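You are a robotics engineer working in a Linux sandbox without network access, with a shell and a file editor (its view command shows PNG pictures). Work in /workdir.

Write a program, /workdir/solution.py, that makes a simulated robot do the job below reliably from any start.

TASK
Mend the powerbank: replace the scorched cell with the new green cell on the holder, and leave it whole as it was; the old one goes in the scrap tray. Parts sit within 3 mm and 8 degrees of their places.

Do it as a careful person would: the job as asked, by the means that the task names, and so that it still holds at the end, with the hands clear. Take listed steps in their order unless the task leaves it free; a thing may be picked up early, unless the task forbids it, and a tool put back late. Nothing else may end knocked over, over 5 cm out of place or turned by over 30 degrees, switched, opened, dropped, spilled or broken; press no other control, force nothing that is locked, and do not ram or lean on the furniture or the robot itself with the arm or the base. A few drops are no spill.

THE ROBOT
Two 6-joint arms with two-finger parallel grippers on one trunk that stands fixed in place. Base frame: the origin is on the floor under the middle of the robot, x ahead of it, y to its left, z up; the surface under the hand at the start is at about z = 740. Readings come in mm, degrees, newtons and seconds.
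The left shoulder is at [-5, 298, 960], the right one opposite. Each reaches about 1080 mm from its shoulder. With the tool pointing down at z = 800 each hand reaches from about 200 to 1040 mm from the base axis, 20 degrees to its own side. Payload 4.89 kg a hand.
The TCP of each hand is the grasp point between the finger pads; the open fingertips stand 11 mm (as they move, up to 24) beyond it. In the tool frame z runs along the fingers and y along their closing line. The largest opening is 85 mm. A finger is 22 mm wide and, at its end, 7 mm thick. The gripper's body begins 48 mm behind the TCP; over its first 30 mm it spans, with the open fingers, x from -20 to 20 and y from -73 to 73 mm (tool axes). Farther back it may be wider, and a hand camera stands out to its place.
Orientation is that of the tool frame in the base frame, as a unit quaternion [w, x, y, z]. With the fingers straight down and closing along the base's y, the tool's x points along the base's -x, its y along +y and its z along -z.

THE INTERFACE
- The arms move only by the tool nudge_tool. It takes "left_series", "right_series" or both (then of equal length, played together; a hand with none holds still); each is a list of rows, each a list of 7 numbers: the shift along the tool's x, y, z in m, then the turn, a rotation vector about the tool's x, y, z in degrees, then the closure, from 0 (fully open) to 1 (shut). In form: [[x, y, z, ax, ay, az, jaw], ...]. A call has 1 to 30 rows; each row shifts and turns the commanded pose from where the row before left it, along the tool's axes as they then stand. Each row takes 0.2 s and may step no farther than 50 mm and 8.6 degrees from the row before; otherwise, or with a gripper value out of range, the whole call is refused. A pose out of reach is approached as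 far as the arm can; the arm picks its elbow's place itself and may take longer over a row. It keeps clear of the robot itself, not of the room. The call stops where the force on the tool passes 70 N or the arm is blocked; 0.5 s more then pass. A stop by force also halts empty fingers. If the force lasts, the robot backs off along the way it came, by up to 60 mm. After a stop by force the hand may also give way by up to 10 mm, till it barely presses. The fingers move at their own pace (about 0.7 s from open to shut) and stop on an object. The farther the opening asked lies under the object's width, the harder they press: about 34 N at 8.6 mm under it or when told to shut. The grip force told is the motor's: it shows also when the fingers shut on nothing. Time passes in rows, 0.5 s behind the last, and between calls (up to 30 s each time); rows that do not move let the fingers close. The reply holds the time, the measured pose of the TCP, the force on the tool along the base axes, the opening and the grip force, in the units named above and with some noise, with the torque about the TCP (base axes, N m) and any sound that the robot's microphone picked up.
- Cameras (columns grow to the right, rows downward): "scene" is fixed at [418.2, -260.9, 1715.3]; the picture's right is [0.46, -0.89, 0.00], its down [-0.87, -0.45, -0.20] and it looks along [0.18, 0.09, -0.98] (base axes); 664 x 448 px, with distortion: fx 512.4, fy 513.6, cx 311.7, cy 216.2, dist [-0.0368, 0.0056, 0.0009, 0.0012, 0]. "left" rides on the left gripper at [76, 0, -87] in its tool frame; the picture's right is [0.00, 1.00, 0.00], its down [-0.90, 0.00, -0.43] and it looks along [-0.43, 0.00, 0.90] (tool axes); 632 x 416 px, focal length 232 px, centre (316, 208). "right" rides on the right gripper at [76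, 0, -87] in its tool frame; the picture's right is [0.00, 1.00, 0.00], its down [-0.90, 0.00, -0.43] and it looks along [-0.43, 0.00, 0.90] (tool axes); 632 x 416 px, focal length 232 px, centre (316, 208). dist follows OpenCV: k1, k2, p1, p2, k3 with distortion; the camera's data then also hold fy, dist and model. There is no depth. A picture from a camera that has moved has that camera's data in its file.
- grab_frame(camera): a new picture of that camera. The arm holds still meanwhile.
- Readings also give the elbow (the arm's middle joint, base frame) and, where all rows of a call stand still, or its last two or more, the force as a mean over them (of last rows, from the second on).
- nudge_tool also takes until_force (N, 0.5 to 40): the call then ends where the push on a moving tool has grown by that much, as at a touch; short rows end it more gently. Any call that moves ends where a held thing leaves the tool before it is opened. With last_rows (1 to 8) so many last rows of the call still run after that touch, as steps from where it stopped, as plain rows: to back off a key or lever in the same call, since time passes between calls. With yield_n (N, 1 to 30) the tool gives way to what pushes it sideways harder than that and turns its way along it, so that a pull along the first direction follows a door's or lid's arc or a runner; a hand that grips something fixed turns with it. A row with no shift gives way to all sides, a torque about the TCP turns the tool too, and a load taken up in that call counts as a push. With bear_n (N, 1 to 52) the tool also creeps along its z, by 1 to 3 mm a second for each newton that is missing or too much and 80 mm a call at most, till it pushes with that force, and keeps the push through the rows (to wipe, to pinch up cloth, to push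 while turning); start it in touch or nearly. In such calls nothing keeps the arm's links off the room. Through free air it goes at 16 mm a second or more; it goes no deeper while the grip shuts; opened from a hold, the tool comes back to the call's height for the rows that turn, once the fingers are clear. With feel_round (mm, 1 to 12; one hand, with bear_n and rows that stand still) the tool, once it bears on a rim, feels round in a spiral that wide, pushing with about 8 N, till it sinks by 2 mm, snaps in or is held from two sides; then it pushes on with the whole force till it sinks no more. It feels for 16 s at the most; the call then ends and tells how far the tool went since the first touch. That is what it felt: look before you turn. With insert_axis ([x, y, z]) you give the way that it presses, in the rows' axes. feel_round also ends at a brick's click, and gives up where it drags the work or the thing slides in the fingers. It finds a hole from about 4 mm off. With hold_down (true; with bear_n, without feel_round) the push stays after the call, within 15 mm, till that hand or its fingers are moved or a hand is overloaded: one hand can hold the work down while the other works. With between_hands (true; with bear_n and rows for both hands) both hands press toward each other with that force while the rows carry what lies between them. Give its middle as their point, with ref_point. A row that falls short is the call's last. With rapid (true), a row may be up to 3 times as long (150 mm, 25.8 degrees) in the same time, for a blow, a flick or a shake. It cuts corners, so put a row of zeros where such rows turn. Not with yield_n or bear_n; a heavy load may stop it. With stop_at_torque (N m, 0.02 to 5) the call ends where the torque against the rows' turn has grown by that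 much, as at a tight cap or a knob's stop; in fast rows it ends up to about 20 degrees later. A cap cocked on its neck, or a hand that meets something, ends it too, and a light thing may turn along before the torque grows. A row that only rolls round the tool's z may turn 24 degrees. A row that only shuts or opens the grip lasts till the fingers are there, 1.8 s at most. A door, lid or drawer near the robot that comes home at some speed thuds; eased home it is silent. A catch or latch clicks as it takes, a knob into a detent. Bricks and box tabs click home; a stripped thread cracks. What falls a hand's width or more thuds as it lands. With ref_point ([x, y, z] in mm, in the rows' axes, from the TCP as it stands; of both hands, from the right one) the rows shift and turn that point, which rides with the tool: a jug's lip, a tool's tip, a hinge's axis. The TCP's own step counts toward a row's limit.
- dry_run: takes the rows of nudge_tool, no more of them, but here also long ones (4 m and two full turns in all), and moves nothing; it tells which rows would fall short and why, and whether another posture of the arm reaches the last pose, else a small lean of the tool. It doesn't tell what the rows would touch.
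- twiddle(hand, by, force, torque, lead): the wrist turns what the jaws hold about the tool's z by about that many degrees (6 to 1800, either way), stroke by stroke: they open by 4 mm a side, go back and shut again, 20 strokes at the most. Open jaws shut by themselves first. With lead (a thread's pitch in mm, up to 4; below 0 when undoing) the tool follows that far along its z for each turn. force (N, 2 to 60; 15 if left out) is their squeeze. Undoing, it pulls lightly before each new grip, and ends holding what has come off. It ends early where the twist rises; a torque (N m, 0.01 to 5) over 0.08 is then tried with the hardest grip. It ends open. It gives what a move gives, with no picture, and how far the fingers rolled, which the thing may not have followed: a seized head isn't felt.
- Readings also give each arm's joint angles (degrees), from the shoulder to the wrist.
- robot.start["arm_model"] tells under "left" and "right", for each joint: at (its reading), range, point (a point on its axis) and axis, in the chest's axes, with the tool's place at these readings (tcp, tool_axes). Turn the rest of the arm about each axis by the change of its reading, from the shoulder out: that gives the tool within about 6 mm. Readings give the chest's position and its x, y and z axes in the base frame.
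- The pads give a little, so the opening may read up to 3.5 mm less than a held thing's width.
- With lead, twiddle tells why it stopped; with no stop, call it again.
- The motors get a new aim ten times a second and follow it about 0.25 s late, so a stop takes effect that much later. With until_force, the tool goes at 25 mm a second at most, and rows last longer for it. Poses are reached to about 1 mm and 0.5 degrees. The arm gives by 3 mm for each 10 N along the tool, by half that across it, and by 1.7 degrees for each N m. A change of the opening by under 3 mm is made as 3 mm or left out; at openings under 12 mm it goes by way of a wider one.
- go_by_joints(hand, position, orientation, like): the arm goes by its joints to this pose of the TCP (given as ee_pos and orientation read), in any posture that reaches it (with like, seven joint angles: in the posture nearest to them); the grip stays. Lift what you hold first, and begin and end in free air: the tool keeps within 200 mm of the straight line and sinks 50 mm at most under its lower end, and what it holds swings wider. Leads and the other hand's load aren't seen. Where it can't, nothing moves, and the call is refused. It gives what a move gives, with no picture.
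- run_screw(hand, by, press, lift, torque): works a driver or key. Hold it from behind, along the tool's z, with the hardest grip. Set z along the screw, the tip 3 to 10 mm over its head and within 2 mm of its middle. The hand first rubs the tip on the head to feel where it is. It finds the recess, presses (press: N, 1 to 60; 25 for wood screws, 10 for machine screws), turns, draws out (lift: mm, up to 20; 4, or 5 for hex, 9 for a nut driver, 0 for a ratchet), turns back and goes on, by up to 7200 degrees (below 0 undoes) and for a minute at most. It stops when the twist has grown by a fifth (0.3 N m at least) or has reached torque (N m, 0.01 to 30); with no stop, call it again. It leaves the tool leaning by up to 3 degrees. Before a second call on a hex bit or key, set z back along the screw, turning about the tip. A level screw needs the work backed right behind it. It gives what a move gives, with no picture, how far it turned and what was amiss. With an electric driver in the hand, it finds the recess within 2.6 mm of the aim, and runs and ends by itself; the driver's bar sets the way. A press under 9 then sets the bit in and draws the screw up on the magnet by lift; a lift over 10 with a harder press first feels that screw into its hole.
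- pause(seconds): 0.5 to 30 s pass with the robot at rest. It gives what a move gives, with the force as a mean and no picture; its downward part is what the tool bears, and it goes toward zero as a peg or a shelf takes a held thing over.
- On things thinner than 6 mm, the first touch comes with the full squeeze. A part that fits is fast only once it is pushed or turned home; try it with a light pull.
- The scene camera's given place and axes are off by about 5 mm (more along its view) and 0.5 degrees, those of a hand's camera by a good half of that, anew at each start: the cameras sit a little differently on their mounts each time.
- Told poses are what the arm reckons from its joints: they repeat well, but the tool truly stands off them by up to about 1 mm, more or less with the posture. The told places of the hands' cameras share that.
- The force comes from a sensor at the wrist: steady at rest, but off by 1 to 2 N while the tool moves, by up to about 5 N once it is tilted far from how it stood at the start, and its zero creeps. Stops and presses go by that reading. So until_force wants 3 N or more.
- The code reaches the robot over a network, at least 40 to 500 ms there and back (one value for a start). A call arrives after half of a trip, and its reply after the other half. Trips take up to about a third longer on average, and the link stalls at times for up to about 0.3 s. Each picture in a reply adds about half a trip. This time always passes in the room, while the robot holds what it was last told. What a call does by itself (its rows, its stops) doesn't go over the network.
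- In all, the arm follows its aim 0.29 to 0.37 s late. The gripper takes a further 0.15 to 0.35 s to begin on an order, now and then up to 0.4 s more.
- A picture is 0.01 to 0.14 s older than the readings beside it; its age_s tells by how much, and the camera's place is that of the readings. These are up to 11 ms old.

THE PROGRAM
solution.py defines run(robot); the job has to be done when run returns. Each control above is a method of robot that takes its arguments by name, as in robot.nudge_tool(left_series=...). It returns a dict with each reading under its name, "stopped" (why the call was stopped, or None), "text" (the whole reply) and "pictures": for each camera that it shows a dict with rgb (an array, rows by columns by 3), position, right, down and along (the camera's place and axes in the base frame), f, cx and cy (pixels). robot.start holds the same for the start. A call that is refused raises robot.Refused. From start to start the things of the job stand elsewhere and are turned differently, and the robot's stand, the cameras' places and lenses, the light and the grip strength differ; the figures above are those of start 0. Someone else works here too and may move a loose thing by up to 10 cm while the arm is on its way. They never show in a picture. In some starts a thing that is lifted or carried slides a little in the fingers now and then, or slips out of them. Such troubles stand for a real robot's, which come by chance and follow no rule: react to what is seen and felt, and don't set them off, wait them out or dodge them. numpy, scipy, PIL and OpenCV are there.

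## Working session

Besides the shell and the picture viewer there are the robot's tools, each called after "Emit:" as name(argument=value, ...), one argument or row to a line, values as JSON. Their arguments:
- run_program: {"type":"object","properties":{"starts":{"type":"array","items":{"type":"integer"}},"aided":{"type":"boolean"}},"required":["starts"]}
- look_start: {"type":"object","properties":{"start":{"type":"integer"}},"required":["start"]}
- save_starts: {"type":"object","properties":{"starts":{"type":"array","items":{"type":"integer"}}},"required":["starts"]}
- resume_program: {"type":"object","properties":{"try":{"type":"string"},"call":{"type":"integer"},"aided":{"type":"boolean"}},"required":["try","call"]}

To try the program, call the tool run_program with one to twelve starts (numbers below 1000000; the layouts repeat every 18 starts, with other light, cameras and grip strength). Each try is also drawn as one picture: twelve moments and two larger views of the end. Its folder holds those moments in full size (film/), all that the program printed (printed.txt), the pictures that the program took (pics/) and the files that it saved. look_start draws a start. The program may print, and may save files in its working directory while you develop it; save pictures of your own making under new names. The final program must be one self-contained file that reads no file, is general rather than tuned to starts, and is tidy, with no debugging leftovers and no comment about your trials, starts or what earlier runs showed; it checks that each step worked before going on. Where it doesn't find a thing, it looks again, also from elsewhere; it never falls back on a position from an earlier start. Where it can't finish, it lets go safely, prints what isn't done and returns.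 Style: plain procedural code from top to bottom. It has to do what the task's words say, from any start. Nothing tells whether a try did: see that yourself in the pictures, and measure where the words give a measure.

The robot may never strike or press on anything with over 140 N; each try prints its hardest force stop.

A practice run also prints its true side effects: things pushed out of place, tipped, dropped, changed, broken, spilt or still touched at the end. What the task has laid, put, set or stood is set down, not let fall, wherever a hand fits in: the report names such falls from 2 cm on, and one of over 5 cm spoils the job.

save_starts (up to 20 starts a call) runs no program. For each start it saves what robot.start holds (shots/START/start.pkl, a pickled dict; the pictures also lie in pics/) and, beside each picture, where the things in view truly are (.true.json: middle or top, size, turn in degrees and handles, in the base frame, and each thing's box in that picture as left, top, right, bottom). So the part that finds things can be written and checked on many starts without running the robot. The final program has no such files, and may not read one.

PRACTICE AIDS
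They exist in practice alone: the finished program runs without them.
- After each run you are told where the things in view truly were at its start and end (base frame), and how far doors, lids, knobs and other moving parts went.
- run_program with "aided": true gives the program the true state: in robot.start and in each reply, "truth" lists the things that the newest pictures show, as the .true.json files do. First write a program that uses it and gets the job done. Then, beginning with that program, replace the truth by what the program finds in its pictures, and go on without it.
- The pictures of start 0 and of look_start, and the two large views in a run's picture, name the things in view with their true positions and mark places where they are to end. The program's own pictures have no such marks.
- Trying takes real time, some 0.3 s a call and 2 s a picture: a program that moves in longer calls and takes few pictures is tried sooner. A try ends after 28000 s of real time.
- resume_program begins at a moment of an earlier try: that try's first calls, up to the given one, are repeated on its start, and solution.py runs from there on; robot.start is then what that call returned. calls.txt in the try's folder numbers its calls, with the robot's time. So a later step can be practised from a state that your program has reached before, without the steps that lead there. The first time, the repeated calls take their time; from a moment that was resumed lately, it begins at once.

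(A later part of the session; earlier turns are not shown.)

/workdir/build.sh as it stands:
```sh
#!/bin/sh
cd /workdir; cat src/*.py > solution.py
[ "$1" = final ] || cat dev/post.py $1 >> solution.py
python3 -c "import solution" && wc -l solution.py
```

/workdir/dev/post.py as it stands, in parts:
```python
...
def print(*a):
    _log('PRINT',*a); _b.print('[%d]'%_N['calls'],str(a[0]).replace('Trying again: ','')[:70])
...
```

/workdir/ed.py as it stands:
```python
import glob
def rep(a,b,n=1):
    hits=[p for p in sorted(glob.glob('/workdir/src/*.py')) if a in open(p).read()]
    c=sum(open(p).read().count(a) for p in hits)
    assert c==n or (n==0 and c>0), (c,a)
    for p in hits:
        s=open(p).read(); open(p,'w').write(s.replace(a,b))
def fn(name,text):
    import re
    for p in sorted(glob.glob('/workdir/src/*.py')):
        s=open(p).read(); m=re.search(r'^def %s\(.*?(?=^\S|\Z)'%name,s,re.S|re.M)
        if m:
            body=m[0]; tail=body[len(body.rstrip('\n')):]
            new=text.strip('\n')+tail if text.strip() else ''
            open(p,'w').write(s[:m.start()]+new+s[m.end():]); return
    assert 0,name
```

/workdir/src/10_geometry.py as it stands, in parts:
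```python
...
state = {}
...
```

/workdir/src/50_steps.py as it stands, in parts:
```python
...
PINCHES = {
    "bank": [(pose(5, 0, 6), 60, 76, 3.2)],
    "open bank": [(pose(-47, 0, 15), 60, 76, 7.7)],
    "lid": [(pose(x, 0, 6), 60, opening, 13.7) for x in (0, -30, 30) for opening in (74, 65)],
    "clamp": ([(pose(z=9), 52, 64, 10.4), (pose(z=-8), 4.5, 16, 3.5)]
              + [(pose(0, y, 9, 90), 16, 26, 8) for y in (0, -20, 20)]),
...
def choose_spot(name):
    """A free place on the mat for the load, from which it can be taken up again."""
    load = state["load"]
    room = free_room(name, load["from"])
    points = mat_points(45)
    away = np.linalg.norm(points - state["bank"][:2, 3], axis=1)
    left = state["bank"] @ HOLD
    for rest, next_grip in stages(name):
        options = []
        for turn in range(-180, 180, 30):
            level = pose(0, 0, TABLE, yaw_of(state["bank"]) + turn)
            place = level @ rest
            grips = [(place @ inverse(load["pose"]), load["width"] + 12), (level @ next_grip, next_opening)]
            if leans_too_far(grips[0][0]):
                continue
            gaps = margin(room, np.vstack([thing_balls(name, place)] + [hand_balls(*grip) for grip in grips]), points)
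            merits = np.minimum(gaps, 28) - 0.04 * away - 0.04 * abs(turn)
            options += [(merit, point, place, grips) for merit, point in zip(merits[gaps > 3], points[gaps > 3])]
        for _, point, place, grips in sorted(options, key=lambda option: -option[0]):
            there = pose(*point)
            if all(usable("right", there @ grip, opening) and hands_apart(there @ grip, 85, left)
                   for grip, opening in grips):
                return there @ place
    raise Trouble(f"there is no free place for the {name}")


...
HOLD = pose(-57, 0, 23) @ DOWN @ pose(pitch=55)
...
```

Emit:
run_program(
  starts=[18,20,21,23],
  aided=true,
)

```text
start 18: the program crashed; ended at 64 s after 43 calls; force stops 0; side effects: bank is still touched; bank lid is still touched; picture: runs/017_start18/film.png
truly, at the start (base frame, mm): powerbank middle [500.0, -126.0, 755.0], turned -74.0 degrees; green cell middle [661.0, -405.0, 749.0], turned 96.0 degrees; powerbank lid middle [504.0, -142.0, 758.0], turned -74.0 degrees; scrap tray top [697.0, -275.0, 743.0], turned -178.0 degrees; black charger box middle [505.0, 140.0, 753.0], turned -96.0 degrees; orange cable box middle [625.0, 140.0, 749.0], turned -96.0 degrees; holder middle [507.0, -272.0, 747.0], turned -93.0 degrees; brown mailer right inner wall middle [515.0, 241.0, 741.0], turned to 0.0 degrees (shut 90.0, open 0.0); brown mailer right wall top middle [515.0, 275.0, 741.0], turned to 0.0 degrees (shut 90.0, open 0.0); brown mailer right outer wall middle [515.0, 310.0, 741.0], turned to -0.0 degrees (shut 90.0, open 0.0); brown mailer right back ear middle [604.0, 319.0, 741.0], turned to -0.0 degrees (shut 90.0, open 0.0); scrap tray middle [697.0, -275.0,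 754.0], turned 2.0 degrees; brown mailer right front ear middle [426.0, 319.0, 741.0], turned to -0.0 degrees (shut 90.0, open 0.0)
truly, at the end (base frame, mm): powerbank middle [499.0, -126.0, 755.0], turned -74.0 degrees; green cell middle [661.0, -405.0, 749.0], turned 96.0 degrees; powerbank lid middle [504.0, -142.0, 792.0], turned -74.0 degrees; scrap tray top [697.0, -275.0, 743.0], turned -178.0 degrees; holder middle [507.0, -272.0, 747.0], turned -93.0 degrees; black charger box middle [505.0, 140.0, 753.0], turned -96.0 degrees; scrap tray middle [697.0, -275.0, 754.0], turned 2.0 degrees; orange cable box middle [625.0, 140.0, 749.0], turned -96.0 degrees; brown mailer right inner wall middle [515.0, 241.0, 741.0], turned to 0.0 degrees (shut 90.0, open 0.0); brown mailer right wall top middle [515.0, 275.0, 741.0], turned to 0.0 degrees (shut 90.0, open 0.0); brown mailer right outer wall middle [515.0, 310.0, 741.0], turned to -0.0 degrees (shut 90.0, open 0.0); brown mailer right back ear middle [604.0, 319.0, 741.0], turned to -0.0 degrees (shut 90.0, open 0.0); powerbank leaflet middle [921.0, -211.0, 873.0], turned -88.0 degrees
truly, parts that move: brown mailer right inner wall turns from 90 (shut) to 0 (open) degrees: 0 at the start, 0 to 0 on the way, 0 at the end; brown mailer right wall top turns from 90 (shut) to 0 (open) degrees: 0 at the start, 0 to 0 on the way, 0 at the end; brown mailer right outer wall turns from 90 (shut) to 0 (open) degrees: -0 at the start, -0 to -0 on the way, -0 at the end; brown mailer right back ear turns from 90 (shut) to 0 (open) degrees: -0 at the start, -0 to -0 on the way, -0 at the end; brown mailer right front ear turns from 90 (shut) to 0 (open) degrees: -0 at the start, -0 to -0 on the way, -0 at the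 end; brown mailer front wall turns from 90 (shut) to 0 (open) degrees: 0 at the start, 0 to 0 on the way, 0 at the end; brown mailer right lid wing turns from 90 (shut) to 0 (open) degrees: 0 at the start, 0 to 0 on the way, 0 at the end; brown mailer back wall turns from 90 (shut) to 0 (open) degrees: -0 at the start, -0 to -0 on the way, -0 at the end
Traceback (most recent call last):
  File "solution.py", line 1492, in run
    try: _run(_Robot(robot))
         ~~~~^^^^^^^^^^^^^^^
  File "solution.py", line 1430, in run
    persist(*steps[0][1:])
    ~~~~~~~^^^^^^^^^^^^^^^
  File "solution.py", line 1475, in g
    try: r=f(*a,**k)
           ~^^^^^^^^
  File "solution.py", line 1401, in persist
    step(*arguments)
    ~~~~^^^^^^^^^^^^
  File "solution.py", line 1247, in take_off
    set_aside()
    ~~~~~~~~~^^
  File "solution.py", line 1475, in g
    try: r=f(*a,**k)
           ~^^^^^^^^
  File "solution.py", line 1033, in set_aside
    spot = choose_spot(state["load"]["name"])
  File "solution.py", line 1475, in g
    try: r=f(*a,**k)
           ~^^^^^^^^
  File "solution.py", line 1018, in choose_spot
    grips = [(place @ inverse(load["pose"]), load["width"] + 12), (level @ next_grip, next_opening)]
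                                                                                      ^^^^^^^^^^^^
NameError: name 'next_opening' is not defined. Did you mean: 'set_opening'?

start 20: the program crashed; ended at 58 s after 43 calls; force stops 0; side effects: bank is still touched; bank lid is still touched; picture: runs/017_start20/film.png
truly, at the start (base frame, mm): powerbank middle [734.0, -213.0, 755.0], turned -75.0 degrees; green cell middle [652.0, -273.0, 749.0], turned 91.0 degrees; powerbank lid middle [738.0, -230.0, 758.0], turned -75.0 degrees; scrap tray top [732.0, -429.0, 743.0], turned 91.0 degrees; holder middle [551.0, -387.0, 747.0], turned -97.0 degrees; black charger box middle [605.0, 90.0, 753.0], turned -96.0 degrees; scrap tray middle [732.0, -429.0, 754.0], turned -89.0 degrees; brown mailer right inner wall middle [615.0, 191.0, 741.0], turned to 0.0 degrees (shut 90.0, open 0.0); orange cable box middle [725.0, 90.0, 749.0], turned -96.0 degrees; brown mailer right wall top middle [615.0, 225.0, 741.0], turned to 0.0 degrees (shut 90.0, open 0.0); brown mailer right outer wall middle [615.0, 260.0, 741.0], turned to -0.0 degrees (shut 90.0, open 0.0); brown mailer right front ear middle [526.0, 269.0, 741.0], turned to -0.0 degrees (shut 90.0, open 0.0); brown mailer right back ear middle [704.0, 269.0, 741.0], turned to -0.0 degrees (shut 90.0, open 0.0); powerbank leaflet middle [932.0, -340.0, 873.0], turned -90.0 degrees
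truly, at the end (base frame, mm): powerbank middle [735.0, -214.0, 755.0], turned -75.0 degrees; green cell middle [652.0, -273.0, 749.0], turned 91.0 degrees; powerbank lid middle [740.0, -230.0, 792.0], turned -75.0 degrees; scorched cell middle [726.0, -233.0, 751.0], turned -75.0 degrees; scrap tray top [732.0, -429.0, 743.0], turned 91.0 degrees; scrap tray middle [732.0, -429.0, 754.0], turned -89.0 degrees; powerbank leaflet middle [932.0, -340.0, 873.0], turned -90.0 degrees; orange cable box middle [725.0, 90.0, 749.0], turned -96.0 degrees; holder middle [551.0, -387.0, 747.0], turned -97.0 degrees
truly, parts that move: brown mailer right inner wall turns from 90 (shut) to 0 (open) degrees: 0 at the start, 0 to 0 on the way, 0 at the end; brown mailer right wall top turns from 90 (shut) to 0 (open) degrees: 0 at the start, 0 to 0 on the way, 0 at the end; brown mailer right outer wall turns from 90 (shut) to 0 (open) degrees: -0 at the start, -0 to -0 on the way, -0 at the end; brown mailer right front ear turns from 90 (shut) to 0 (open) degrees: -0 at the start, -0 to -0 on the way, -0 at the end; brown mailer right back ear turns from 90 (shut) to 0 (open) degrees: -0 at the start, -0 to -0 on the way, -0 at the end; brown mailer front wall turns from 90 (shut) to 0 (open) degrees: 0 at the start, 0 to 0 on the way, 0 at the end; brown mailer back wall turns from 90 (shut) to 0 (open) degrees: -0 at the start, -0 to -0 on the way, -0 at the end; brown mailer right lid wing turns from 90 (shut) to 0 (open) degrees: 0 at the start, 0 to 0 on the way, 0 at the end
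Traceback (most recent call last):
  File "solution.py", line 1492, in run
    try: _run(_Robot(robot))
         ~~~~^^^^^^^^^^^^^^^
  File "solution.py", line 1430, in run
    persist(*steps[0][1:])
    ~~~~~~~^^^^^^^^^^^^^^^
  File "solution.py", line 1475, in g
    try: r=f(*a,**k)
           ~^^^^^^^^
  File "solution.py", line 1401, in persist
    step(*arguments)
    ~~~~^^^^^^^^^^^^
  File "solution.py", line 1247, in take_off
    set_aside()
    ~~~~~~~~~^^
  File "solution.py", line 1475, in g
    try: r=f(*a,**k)
           ~^^^^^^^^
  File "solution.py", line 1033, in set_aside
    spot = choose_spot(state["load"]["name"])
  File "solution.py", line 1475, in g
    try: r=f(*a,**k)
           ~^^^^^^^^
  File "solution.py", line 1018, in choose_spot
    grips = [(place @ inverse(load["pose"]), load["width"] + 12), (level @ next_grip, next_opening)]
                                                                                      ^^^^^^^^^^^^
NameError: name 'next_opening' is not defined. Did you mean: 'set_opening'?

start 21: the program crashed; ended at 60 s after 43 calls; force stops 0; side effects: bank is still touched; bank lid is still touched; picture: runs/017_start21/film.png
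truly, at the start (base frame, mm): powerbank middle [608.0, -210.0, 755.0], turned -91.0 degrees; green cell middle [509.0, -304.0, 749.0], turned -107.0 degrees; powerbank lid middle [608.0, -227.0, 758.0], turned -91.0 degrees; scrap tray top [679.0, -388.0, 743.0], turned 86.0 degrees; holder middle [501.0, -424.0, 747.0], turned -118.0 degrees; black charger box middle [555.0, 40.0, 753.0], turned -96.0 degrees; scrap tray middle [679.0, -388.0, 754.0], turned -94.0 degrees; orange cable box middle [675.0, 40.0, 749.0], turned -96.0 degrees; brown mailer right inner wall middle [565.0, 141.0, 741.0], turned to 0.0 degrees (shut 90.0, open 0.0); brown mailer right wall top middle [565.0, 175.0, 741.0], turned to 0.0 degrees (shut 90.0, open 0.0); brown mailer right outer wall middle [565.0, 210.0, 741.0], turned to -0.0 degrees (shut 90.0, open 0.0); brown mailer right front ear middle [476.0, 219.0, 741.0], turned to -0.0 degrees (shut 90.0, open 0.0); brown mailer right back ear middle [654.0, 219.0, 741.0], turned to -0.0 degrees (shut 90.0, open 0.0); brown mailer right lid wing middle [745.0, 230.0, 741.0], turned to 0.0 degrees (shut 90.0, open 0.0)
truly, at the end (base frame, mm): powerbank middle [607.0, -210.0, 755.0], turned -91.0 degrees; green cell middle [509.0, -304.0, 749.0], turned -107.0 degrees; powerbank lid middle [607.0, -228.0, 791.0], turned -91.0 degrees; scrap tray top [679.0, -388.0, 743.0], turned 86.0 degrees; scrap tray middle [679.0, -388.0, 754.0], turned -94.0 degrees; black charger box middle [555.0, 40.0, 753.0], turned -96.0 degrees; orange cable box middle [675.0, 40.0, 749.0], turned -96.0 degrees; holder middle [501.0, -424.0, 747.0], turned -118.0 degrees; powerbank leaflet middle [942.0, -288.0, 873.0], turned -96.0 degrees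; brown mailer right outer wall middle [565.0, 210.0, 741.0], turned to -0.0 degrees (shut 90.0, open 0.0); brown mailer right back ear middle [654.0, 219.0, 741.0], turned to -0.0 degrees (shut 90.0, open 0.0); brown mailer right front ear middle [476.0, 219.0, 741.0], turned to -0.0 degrees (shut 90.0, open 0.0); brown mailer right lid wing middle [745.0, 230.0, 741.0], turned to 0.0 degrees (shut 90.0, open 0.0)
truly, parts that move: brown mailer right inner wall turns from 90 (shut) to 0 (open) degrees: 0 at the start, 0 to 0 on the way, 0 at the end; brown mailer right wall top turns from 90 (shut) to 0 (open) degrees: 0 at the start, 0 to 0 on the way, 0 at the end; brown mailer right outer wall turns from 90 (shut) to 0 (open) degrees: -0 at the start, -0 to -0 on the way, -0 at the end; brown mailer right front ear turns from 90 (shut) to 0 (open) degrees: -0 at the start, -0 to -0 on the way, -0 at the end; brown mailer right back ear turns from 90 (shut) to 0 (open) degrees: -0 at the start, -0 to -0 on the way, -0 at the end; brown mailer right lid wing turns from 90 (shut) to 0 (open) degrees: 0 at the start, 0 to 0 on the way, 0 at the end; brown mailer front wall turns from 90 (shut) to 0 (open) degrees: 0 at the start, 0 to 0 on the way, 0 at the end; brown mailer back wall turns from 90 (shut) to 0 (open) degrees: -0 at the start, -0 to -0 on the way, -0 at the end
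Traceback (most recent call last):
  File "solution.py", line 1492, in run
    try: _run(_Robot(robot))
         ~~~~^^^^^^^^^^^^^^^
  File "solution.py", line 1430, in run
    persist(*steps[0][1:])
    ~~~~~~~^^^^^^^^^^^^^^^
  File "solution.py", line 1475, in g
    try: r=f(*a,**k)
           ~^^^^^^^^
  File "solution.py", line 1401, in persist
    step(*arguments)
    ~~~~^^^^^^^^^^^^
  File "solution.py", line 1247, in take_off
    set_aside()
    ~~~~~~~~~^^
  File "solution.py", line 1475, in g
    try: r=f(*a,**k)
           ~^^^^^^^^
  File "solution.py", line 1033, in set_aside
    spot = choose_spot(state["load"]["name"])
  File "solution.py", line 1475, in g
    try: r=f(*a,**k)
           ~^^^^^^^^
  File "solution.py", line 1018, in choose_spot
    grips = [(place @ inverse(load["pose"]), load["width"] + 12), (level @ next_grip, next_opening)]
                                                                                      ^^^^^^^^^^^^
NameError: name 'next_opening' is not defined. Did you mean: 'set_opening'?

start 23: the program crashed; ended at 65 s after 43 calls; force stops 0; side effects: bank is still touched; bank lid is still touched; picture: runs/017_start23/film.png
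truly, at the start (base frame, mm): powerbank middle [536.0, -156.0, 755.0], turned -76.0 degrees; green cell middle [455.0, -339.0, 749.0], turned -91.0 degrees; powerbank lid middle [540.0, -172.0, 758.0], turned -76.0 degrees; scrap tray top [716.0, -111.0, 743.0], turned -43.0 degrees; black charger box middle [555.0, 140.0, 753.0], turned -96.0 degrees; orange cable box middle [675.0, 140.0, 749.0], turned -96.0 degrees; scrap tray middle [716.0, -111.0, 754.0], turned 137.0 degrees; brown mailer right inner wall middle [565.0, 241.0, 741.0], turned to 0.0 degrees (shut 90.0, open 0.0); brown mailer right wall top middle [565.0, 275.0, 741.0], turned to 0.0 degrees (shut 90.0, open 0.0); brown mailer right outer wall middle [565.0, 310.0, 741.0], turned to -0.0 degrees (shut 90.0, open 0.0); brown mailer right back ear middle [654.0, 319.0, 741.0], turned to -0.0 degrees (shut 90.0, open 0.0); holder middle [641.0, -371.0, 747.0], turned -60.0 degrees; brown mailer right front ear middle [476.0, 319.0, 741.0], turned to -0.0 degrees (shut 90.0, open 0.0); brown mailer right lid wing middle [745.0, 330.0, 741.0], turned to 0.0 degrees (shut 90.0, open 0.0); powerbank leaflet middle [959.0, -138.0, 873.0], turned -88.0 degrees
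truly, at the end (base frame, mm): powerbank middle [536.0, -156.0, 755.0], turned -76.0 degrees; green cell middle [455.0, -339.0, 749.0], turned -91.0 degrees; powerbank lid middle [540.0, -172.0, 792.0], turned -76.0 degrees; scrap tray top [716.0, -111.0, 743.0], turned -43.0 degrees; scrap tray middle [716.0, -111.0, 754.0], turned 137.0 degrees; holder middle [641.0, -371.0, 747.0], turned -60.0 degrees; black charger box middle [555.0, 140.0, 753.0], turned -96.0 degrees; orange cable box middle [675.0, 140.0, 749.0], turned -96.0 degrees; powerbank leaflet middle [959.0, -138.0, 873.0], turned -88.0 degrees
truly, parts that move: brown mailer right inner wall turns from 90 (shut) to 0 (open) degrees: 0 at the start, 0 to 0 on the way, 0 at the end; brown mailer right wall top turns from 90 (shut) to 0 (open) degrees: 0 at the start, 0 to 0 on the way, 0 at the end; brown mailer right outer wall turns from 90 (shut) to 0 (open) degrees: -0 at the start, -0 to -0 on the way, -0 at the end; brown mailer right back ear turns from 90 (shut) to 0 (open) degrees: -0 at the start, -0 to -0 on the way, -0 at the end; brown mailer right front ear turns from 90 (shut) to 0 (open) degrees: -0 at the start, -0 to -0 on the way, -0 at the end; brown mailer right lid wing turns from 90 (shut) to 0 (open) degrees: 0 at the start, 0 to 0 on the way, 0 at the end; brown mailer front wall turns from 90 (shut) to 0 (open) degrees: 0 at the start, 0 to 0 on the way, 0 at the end; brown mailer back wall turns from 90 (shut) to 0 (open) degrees: -0 at the start, -0 to -0 on the way, -0 at the end
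Traceback (most recent call last):
  File "solution.py", line 1492, in run
    try: _run(_Robot(robot))
         ~~~~^^^^^^^^^^^^^^^
  File "solution.py", line 1430, in run
    persist(*steps[0][1:])
    ~~~~~~~^^^^^^^^^^^^^^^
  File "solution.py", line 1475, in g
    try: r=f(*a,**k)
           ~^^^^^^^^
  File "solution.py", line 1401, in persist
    step(*arguments)
    ~~~~^^^^^^^^^^^^
  File "solution.py", line 1247, in take_off
    set_aside()
    ~~~~~~~~~^^
  File "solution.py", line 1475, in g
    try: r=f(*a,**k)
           ~^^^^^^^^
  File "solution.py", line 1033, in set_aside
    spot = choose_spot(state["load"]["name"])
  File "solution.py", line 1475, in g
    try: r=f(*a,**k)
           ~^^^^^^^^
  File "solution.py", line 1018, in choose_spot
    grips = [(place @ inverse(load["pose"]), load["width"] + 12), (level @ next_grip, next_opening)]
                                                                                      ^^^^^^^^^^^^
NameError: name 'next_opening' is not defined. Did you mean: 'set_opening'?
```

```bash
cd /workdir && python3 - <<'E'
from ed import *
rep('''    left = state["bank"] @ HOLD
    for rest, next_grip''','''    left = state["bank"] @ HOLD
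    _, _, next_opening, _ = PINCHES[name][0]
    for rest, next_grip''')
E
cat > lint.py <<'E'
import dis,builtins,types,glob,ast,inspect
src=''.join(open(f).read() for f in sorted(glob.glob('/workdir/src/*.py')))
code=compile(src,'s','exec'); G={}; exec(code,G); used=set()
def walk(c):
    loaded={i.argval for i in dis.get_instructions(c) if i.opname.startswith('LOAD') and isinstance(i.argval,str)}
    loaded|={a for i in dis.get_instructions(c) if 'LOAD' in i.opname and isinstance(i.argval,tuple) and i.opname!='LOAD_CONST' for a in i.argval}
    for v in c.co_varnames:
        if v not in loaded and v not in('_','.0') and v not in c.co_cellvars: print('unused local',c.co_name,v)
    for i in dis.get_instructions(c):
        if i.opname in('LOAD_GLOBAL','LOAD_NAME'):
            used.add(i.argval)
            if i.argval not in G and not hasattr(builtins,i.argval): print('UNDEFINED',c.co_name,i.argval)
    for k in c.co_consts:
        if isinstance(k,types.CodeType): walk(k)
walk(code)
for n in G:
    if n not in used and not n.startswith('__') and n!='run': print('unused global',n)
for node in ast.walk(ast.parse(src)):
    if isinstance(node,ast.Call) and isinstance(node.func,ast.Name) and isinstance(G.get(node.func.id),types.FunctionType) and not any(isinstance(a,ast.Starred) for a in node.args):
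        try: inspect.signature(G[node.func.id]).bind(*node.args,**{k.arg:0 for k in node.keywords if k.arg})
        except TypeError as e: print('BAD CALL',node.func.id,node.lineno,e)
for i,l in enumerate(src.split('\n')):
    if len(l)>120: print('long line',i+1)
E
sed -i 's|^python3 -c|python3 lint.py; python3 -c|' build.sh; ./build.sh dev/slip.py
```

```text
1530 solution.py
```

Emit:
run_program(
  starts=[18,21,23],
  aided=true,
)

```text
start 18: the program ran to its end; ended at 479 s after 293 calls; force stops 0; side effects: none; picture: runs/018_start18/film.png
truly, at the start (base frame, mm): powerbank middle [500.0, -126.0, 755.0], turned -74.0 degrees; green cell middle [661.0, -405.0, 749.0], turned 96.0 degrees; powerbank lid middle [504.0, -142.0, 758.0], turned -74.0 degrees; scrap tray top [697.0, -275.0, 743.0], turned -178.0 degrees; black charger box middle [505.0, 140.0, 753.0], turned -96.0 degrees; orange cable box middle [625.0, 140.0, 749.0], turned -96.0 degrees; holder middle [507.0, -272.0, 747.0], turned -93.0 degrees; brown mailer right inner wall middle [515.0, 241.0, 741.0], turned to 0.0 degrees (shut 90.0, open 0.0); brown mailer right wall top middle [515.0, 275.0, 741.0], turned to 0.0 degrees (shut 90.0, open 0.0); brown mailer right outer wall middle [515.0, 310.0, 741.0], turned to -0.0 degrees (shut 90.0, open 0.0); brown mailer right back ear middle [604.0, 319.0, 741.0], turned to -0.0 degrees (shut 90.0, open 0.0); scrap tray middle [697.0, -275.0, 754.0], turned 2.0 degrees; brown mailer right front ear middle [426.0, 319.0, 741.0], turned to -0.0 degrees (shut 90.0, open 0.0)
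truly, at the end (base frame, mm): powerbank middle [499.0, -126.0, 755.0], turned -74.0 degrees; green cell middle [517.0, -138.0, 751.0], turned -74.0 degrees; green cell middle [490.0, -146.0, 751.0], turned -74.0 degrees; cell clamp middle [542.0, -361.0, 752.0], turned -164.0 degrees; powerbank lid middle [632.0, -87.0, 752.0], turned -71.0 degrees; scorched cell middle [698.0, -274.0, 753.0], turned -89.0 degrees; scrap tray top [697.0, -275.0, 743.0], turned -178.0 degrees; holder middle [507.0, -272.0, 747.0], turned -93.0 degrees; scrap tray middle [697.0, -275.0, 754.0], turned 2.0 degrees; brown mailer right inner wall middle [515.0, 241.0, 741.0], turned to 0.0 degrees (shut 90.0, open 0.0); black charger box middle [505.0, 140.0, 753.0], turned -96.0 degrees; brown mailer right wall top middle [515.0, 275.0, 741.0], turned to 0.0 degrees (shut 90.0, open 0.0); brown mailer right outer wall middle [515.0, 310.0, 741.0], turned to -0.0 degrees (shut 90.0, open 0.0); brown mailer right front ear middle [426.0, 319.0, 741.0], turned to -0.0 degrees (shut 90.0, open 0.0); brown mailer right back ear middle [604.0, 319.0, 741.0], turned to -0.0 degrees (shut 90.0, open 0.0); orange cable box middle [625.0, 140.0, 749.0], turned -96.0 degrees
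truly, parts that move: brown mailer right inner wall turns from 90 (shut) to 0 (open) degrees: 0 at the start, 0 to 0 on the way, 0 at the end; brown mailer right wall top turns from 90 (shut) to 0 (open) degrees: 0 at the start, 0 to 0 on the way, 0 at the end; brown mailer right outer wall turns from 90 (shut) to 0 (open) degrees: -0 at the start, -0 to -0 on the way, -0 at the end; brown mailer right back ear turns from 90 (shut) to 0 (open) degrees: -0 at the start, -0 to -0 on the way, -0 at the end; brown mailer right front ear turns from 90 (shut) to 0 (open) degrees: -0 at the start, -0 to -0 on the way, -0 at the end; brown mailer front wall turns from 90 (shut) to 0 (open) degrees: 0 at the start, 0 to 0 on the way, 0 at the end; brown mailer right lid wing turns from 90 (shut) to 0 (open) degrees: 0 at the start, 0 to 0 on the way, 0 at the end; brown mailer back wall turns from 90 (shut) to 0 (open) degrees: -0 at the start, -0 to -0 on the way, -0 at the end
[47] the lid slipped out of the fingers.
[68] the lid slipped out of the fingers.
[90] the clamp slipped out of the fingers.
[136] the new cell is no longer where it was.
[161] the new cell slipped out of the fingers.
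[208] the clamp is no longer where it was.
solution.py:1479: UserWarning: Gimbal lock detected. Setting third angle to zero since it is not possible to uniquely determine all angles.
  elif r is not None or not enter: _log('=',n,*([] if enter else [_f(x) for x in a if not isinstance(x,np.ndarray)]),'->',_f(r),'%.1fs'%(_time.process_time()-t) if _time.process_time()-t>1 else '')
solution.py:1474: UserWarning: Gimbal lock detected. Setting third angle to zero since it is not possible to uniquely determine all angles.
  if enter: _log('>',n,*[_f(x) for x in a])
[249] something is in the way under the clamp.
[253] something is in the way under the clamp.
[257] something is in the way under the clamp.
[261] something is in the way under the clamp.
[265] something is in the way under the clamp.
[269] something is in the way under the clamp.
[273] something is in the way under the clamp.
[277] something is in the way under the clamp.
[281] Stopped: something is in the way under the clamp. Not done: press the

start 21: the program ran to its end; ended at 745 s after 551 calls; force stops 0; side effects: none; picture: runs/018_start21/film.png
truly, at the start (base frame, mm): powerbank middle [608.0, -210.0, 755.0], turned -91.0 degrees; green cell middle [509.0, -304.0, 749.0], turned -107.0 degrees; powerbank lid middle [608.0, -227.0, 758.0], turned -91.0 degrees; scrap tray top [679.0, -388.0, 743.0], turned 86.0 degrees; holder middle [501.0, -424.0, 747.0], turned -118.0 degrees; black charger box middle [555.0, 40.0, 753.0], turned -96.0 degrees; scrap tray middle [679.0, -388.0, 754.0], turned -94.0 degrees; orange cable box middle [675.0, 40.0, 749.0], turned -96.0 degrees; brown mailer right inner wall middle [565.0, 141.0, 741.0], turned to 0.0 degrees (shut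 90.0, open 0.0); brown mailer right wall top middle [565.0, 175.0, 741.0], turned to 0.0 degrees (shut 90.0, open 0.0); brown mailer right outer wall middle [565.0, 210.0, 741.0], turned to -0.0 degrees (shut 90.0, open 0.0); brown mailer right front ear middle [476.0, 219.0, 741.0], turned to -0.0 degrees (shut 90.0, open 0.0); brown mailer right back ear middle [654.0, 219.0, 741.0], turned to -0.0 degrees (shut 90.0, open 0.0); brown mailer right lid wing middle [745.0, 230.0, 741.0], turned to 0.0 degrees (shut 90.0, open 0.0)
truly, at the end (base frame, mm): powerbank middle [586.0, -203.0, 755.0], turned -91.0 degrees; green cell middle [599.0, -220.0, 751.0], turned -91.0 degrees; green cell middle [512.0, -270.0, 749.0], turned -91.0 degrees; cell clamp middle [508.0, -191.0, 748.0], turned -70.0 degrees; powerbank lid middle [687.0, -218.0, 752.0], turned -93.0 degrees; scorched cell middle [659.0, -366.0, 753.0], turned -92.0 degrees; scrap tray top [679.0, -388.0, 743.0], turned 86.0 degrees; scrap tray middle [679.0, -388.0, 754.0], turned -94.0 degrees; brown mailer right front ear middle [476.0, 219.0, 741.0], turned to -0.0 degrees (shut 90.0, open 0.0); brown mailer right outer wall middle [565.0, 210.0, 741.0], turned to -0.0 degrees (shut 90.0, open 0.0); brown mailer right wall top middle [565.0, 175.0, 741.0], turned to 0.0 degrees (shut 90.0, open 0.0); brown mailer front wall middle [475.0, 340.0, 741.0], turned to 0.0 degrees (shut 90.0, open 0.0); brown mailer right inner wall middle [565.0, 141.0, 741.0], turned to 0.0 degrees (shut 90.0, open 0.0); orange cable box middle [675.0, 40.0, 749.0], turned -96.0 degrees; brown mailer middle [565.0, 340.0, 741.0], turned -90.0 degrees; black charger box middle [555.0, 40.0, 753.0], turned -96.0 degrees
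truly, parts that move: brown mailer right inner wall turns from 90 (shut) to 0 (open) degrees: 0 at the start, 0 to 0 on the way, 0 at the end; brown mailer right wall top turns from 90 (shut) to 0 (open) degrees: 0 at the start, 0 to 0 on the way, 0 at the end; brown mailer right outer wall turns from 90 (shut) to 0 (open) degrees: -0 at the start, -0 to -0 on the way, -0 at the end; brown mailer right front ear turns from 90 (shut) to 0 (open) degrees: -0 at the start, -0 to -0 on the way, -0 at the end; brown mailer right back ear turns from 90 (shut) to 0 (open) degrees: -0 at the start, -0 to -0 on the way, -0 at the end; brown mailer right lid wing turns from 90 (shut) to 0 (open) degrees: 0 at the start, 0 to 0 on the way, 0 at the end; brown mailer front wall turns from 90 (shut) to 0 (open) degrees: 0 at the start, 0 to 0 on the way, 0 at the end; brown mailer back wall turns from 90 (shut) to 0 (open) degrees: -0 at the start, -0 to -0 on the way, -0 at the end
[47] the lid slipped out of the fingers.
[70] the clamp slipped out of the fingers.
[99] the old cell slipped out of the fingers.
[125] the old cell slipped out of the fingers.
[151] the new cell slipped out of the fingers.
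[169] the new cell slipped out of the fingers.
[266] the new cell is nowhere to be seen.
[306] the new cell is nowhere to be seen.
[346] the new cell is nowhere to be seen.
[386] the new cell is nowhere to be seen.
[426] the new cell is nowhere to be seen.
[466] the new cell is nowhere to be seen.
[506] the new cell is nowhere to be seen.
[546] Stopped: the new cell is nowhere to be seen. Not done: put in the new

start 23: the program ran to its end; ended at 593 s after 349 calls; force stops 0; side effects: none; picture: runs/018_start23/film.png
truly, at the start (base frame, mm): powerbank middle [536.0, -156.0, 755.0], turned -76.0 degrees; green cell middle [455.0, -339.0, 749.0], turned -91.0 degrees; powerbank lid middle [540.0, -172.0, 758.0], turned -76.0 degrees; scrap tray top [716.0, -111.0, 743.0], turned -43.0 degrees; black charger box middle [555.0, 140.0, 753.0], turned -96.0 degrees; orange cable box middle [675.0, 140.0, 749.0], turned -96.0 degrees; scrap tray middle [716.0, -111.0, 754.0], turned 137.0 degrees; brown mailer right inner wall middle [565.0, 241.0, 741.0], turned to 0.0 degrees (shut 90.0, open 0.0); brown mailer right wall top middle [565.0, 275.0, 741.0], turned to 0.0 degrees (shut 90.0, open 0.0); brown mailer right outer wall middle [565.0, 310.0, 741.0], turned to -0.0 degrees (shut 90.0, open 0.0); brown mailer right back ear middle [654.0, 319.0, 741.0], turned to -0.0 degrees (shut 90.0, open 0.0); holder middle [641.0, -371.0, 747.0], turned -60.0 degrees; brown mailer right front ear middle [476.0, 319.0, 741.0], turned to -0.0 degrees (shut 90.0, open 0.0); brown mailer right lid wing middle [745.0, 330.0, 741.0], turned to 0.0 degrees (shut 90.0, open 0.0); powerbank leaflet middle [959.0, -138.0, 873.0], turned -88.0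 degrees
truly, at the end (base frame, mm): powerbank middle [538.0, -156.0, 755.0], turned -77.0 degrees; powerbank lid middle [542.0, -172.0, 758.0], turned -77.0 degrees; scorched cell middle [713.0, -111.0, 753.0], turned -88.0 degrees; scrap tray top [716.0, -111.0, 743.0], turned -43.0 degrees; scrap tray middle [716.0, -111.0, 754.0], turned 137.0 degrees; holder middle [641.0, -371.0, 747.0], turned -60.0 degrees; black charger box middle [555.0, 140.0, 753.0], turned -96.0 degrees; orange cable box middle [675.0, 140.0, 749.0], turned -96.0 degrees; powerbank leaflet middle [959.0, -138.0, 873.0], turned -88.0 degrees
truly, parts that move: brown mailer right inner wall turns from 90 (shut) to 0 (open) degrees: 0 at the start, 0 to 0 on the way, 0 at the end; brown mailer right wall top turns from 90 (shut) to 0 (open) degrees: 0 at the start, 0 to 0 on the way, 0 at the end; brown mailer right outer wall turns from 90 (shut) to 0 (open) degrees: -0 at the start, -0 to -0 on the way, -0 at the end; brown mailer right back ear turns from 90 (shut) to 0 (open) degrees: -0 at the start, -0 to -0 on the way, -0 at the end; brown mailer right front ear turns from 90 (shut) to 0 (open) degrees: -0 at the start, -0 to -0 on the way, -0 at the end; brown mailer right lid wing turns from 90 (shut) to 0 (open) degrees: 0 at the start, 0 to 0 on the way, 0 at the end; brown mailer front wall turns from 90 (shut) to 0 (open) degrees: 0 at the start, 0 to 0 on the way, 0 at the end; brown mailer back wall turns from 90 (shut) to 0 (open) degrees: -0 at the start, -0 to -0 on the way, -0 at the end
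[62] the clamp slipped out of the fingers.
[88] the clamp slipped out of the fingers.
[180] the new cell slipped out of the fingers.
solution.py:1479: UserWarning: Gimbal lock detected. Setting third angle to zero since it is not possible to uniquely determine all angles.
  elif r is not None or not enter: _log('=',n,*([] if enter else [_f(x) for x in a if not isinstance(x,np.ndarray)]),'->',_f(r),'%.1fs'%(_time.process_time()-t) if _time.process_time()-t>1 else '')
solution.py:1474: UserWarning: Gimbal lock detected. Setting third angle to zero since it is not possible to uniquely determine all angles.
  if enter: _log('>',n,*[_f(x) for x in a])
[274] the lid slipped out of the fingers.
[292] the lid slipped out of the fingers.
[348] The powerbank is mended.
```

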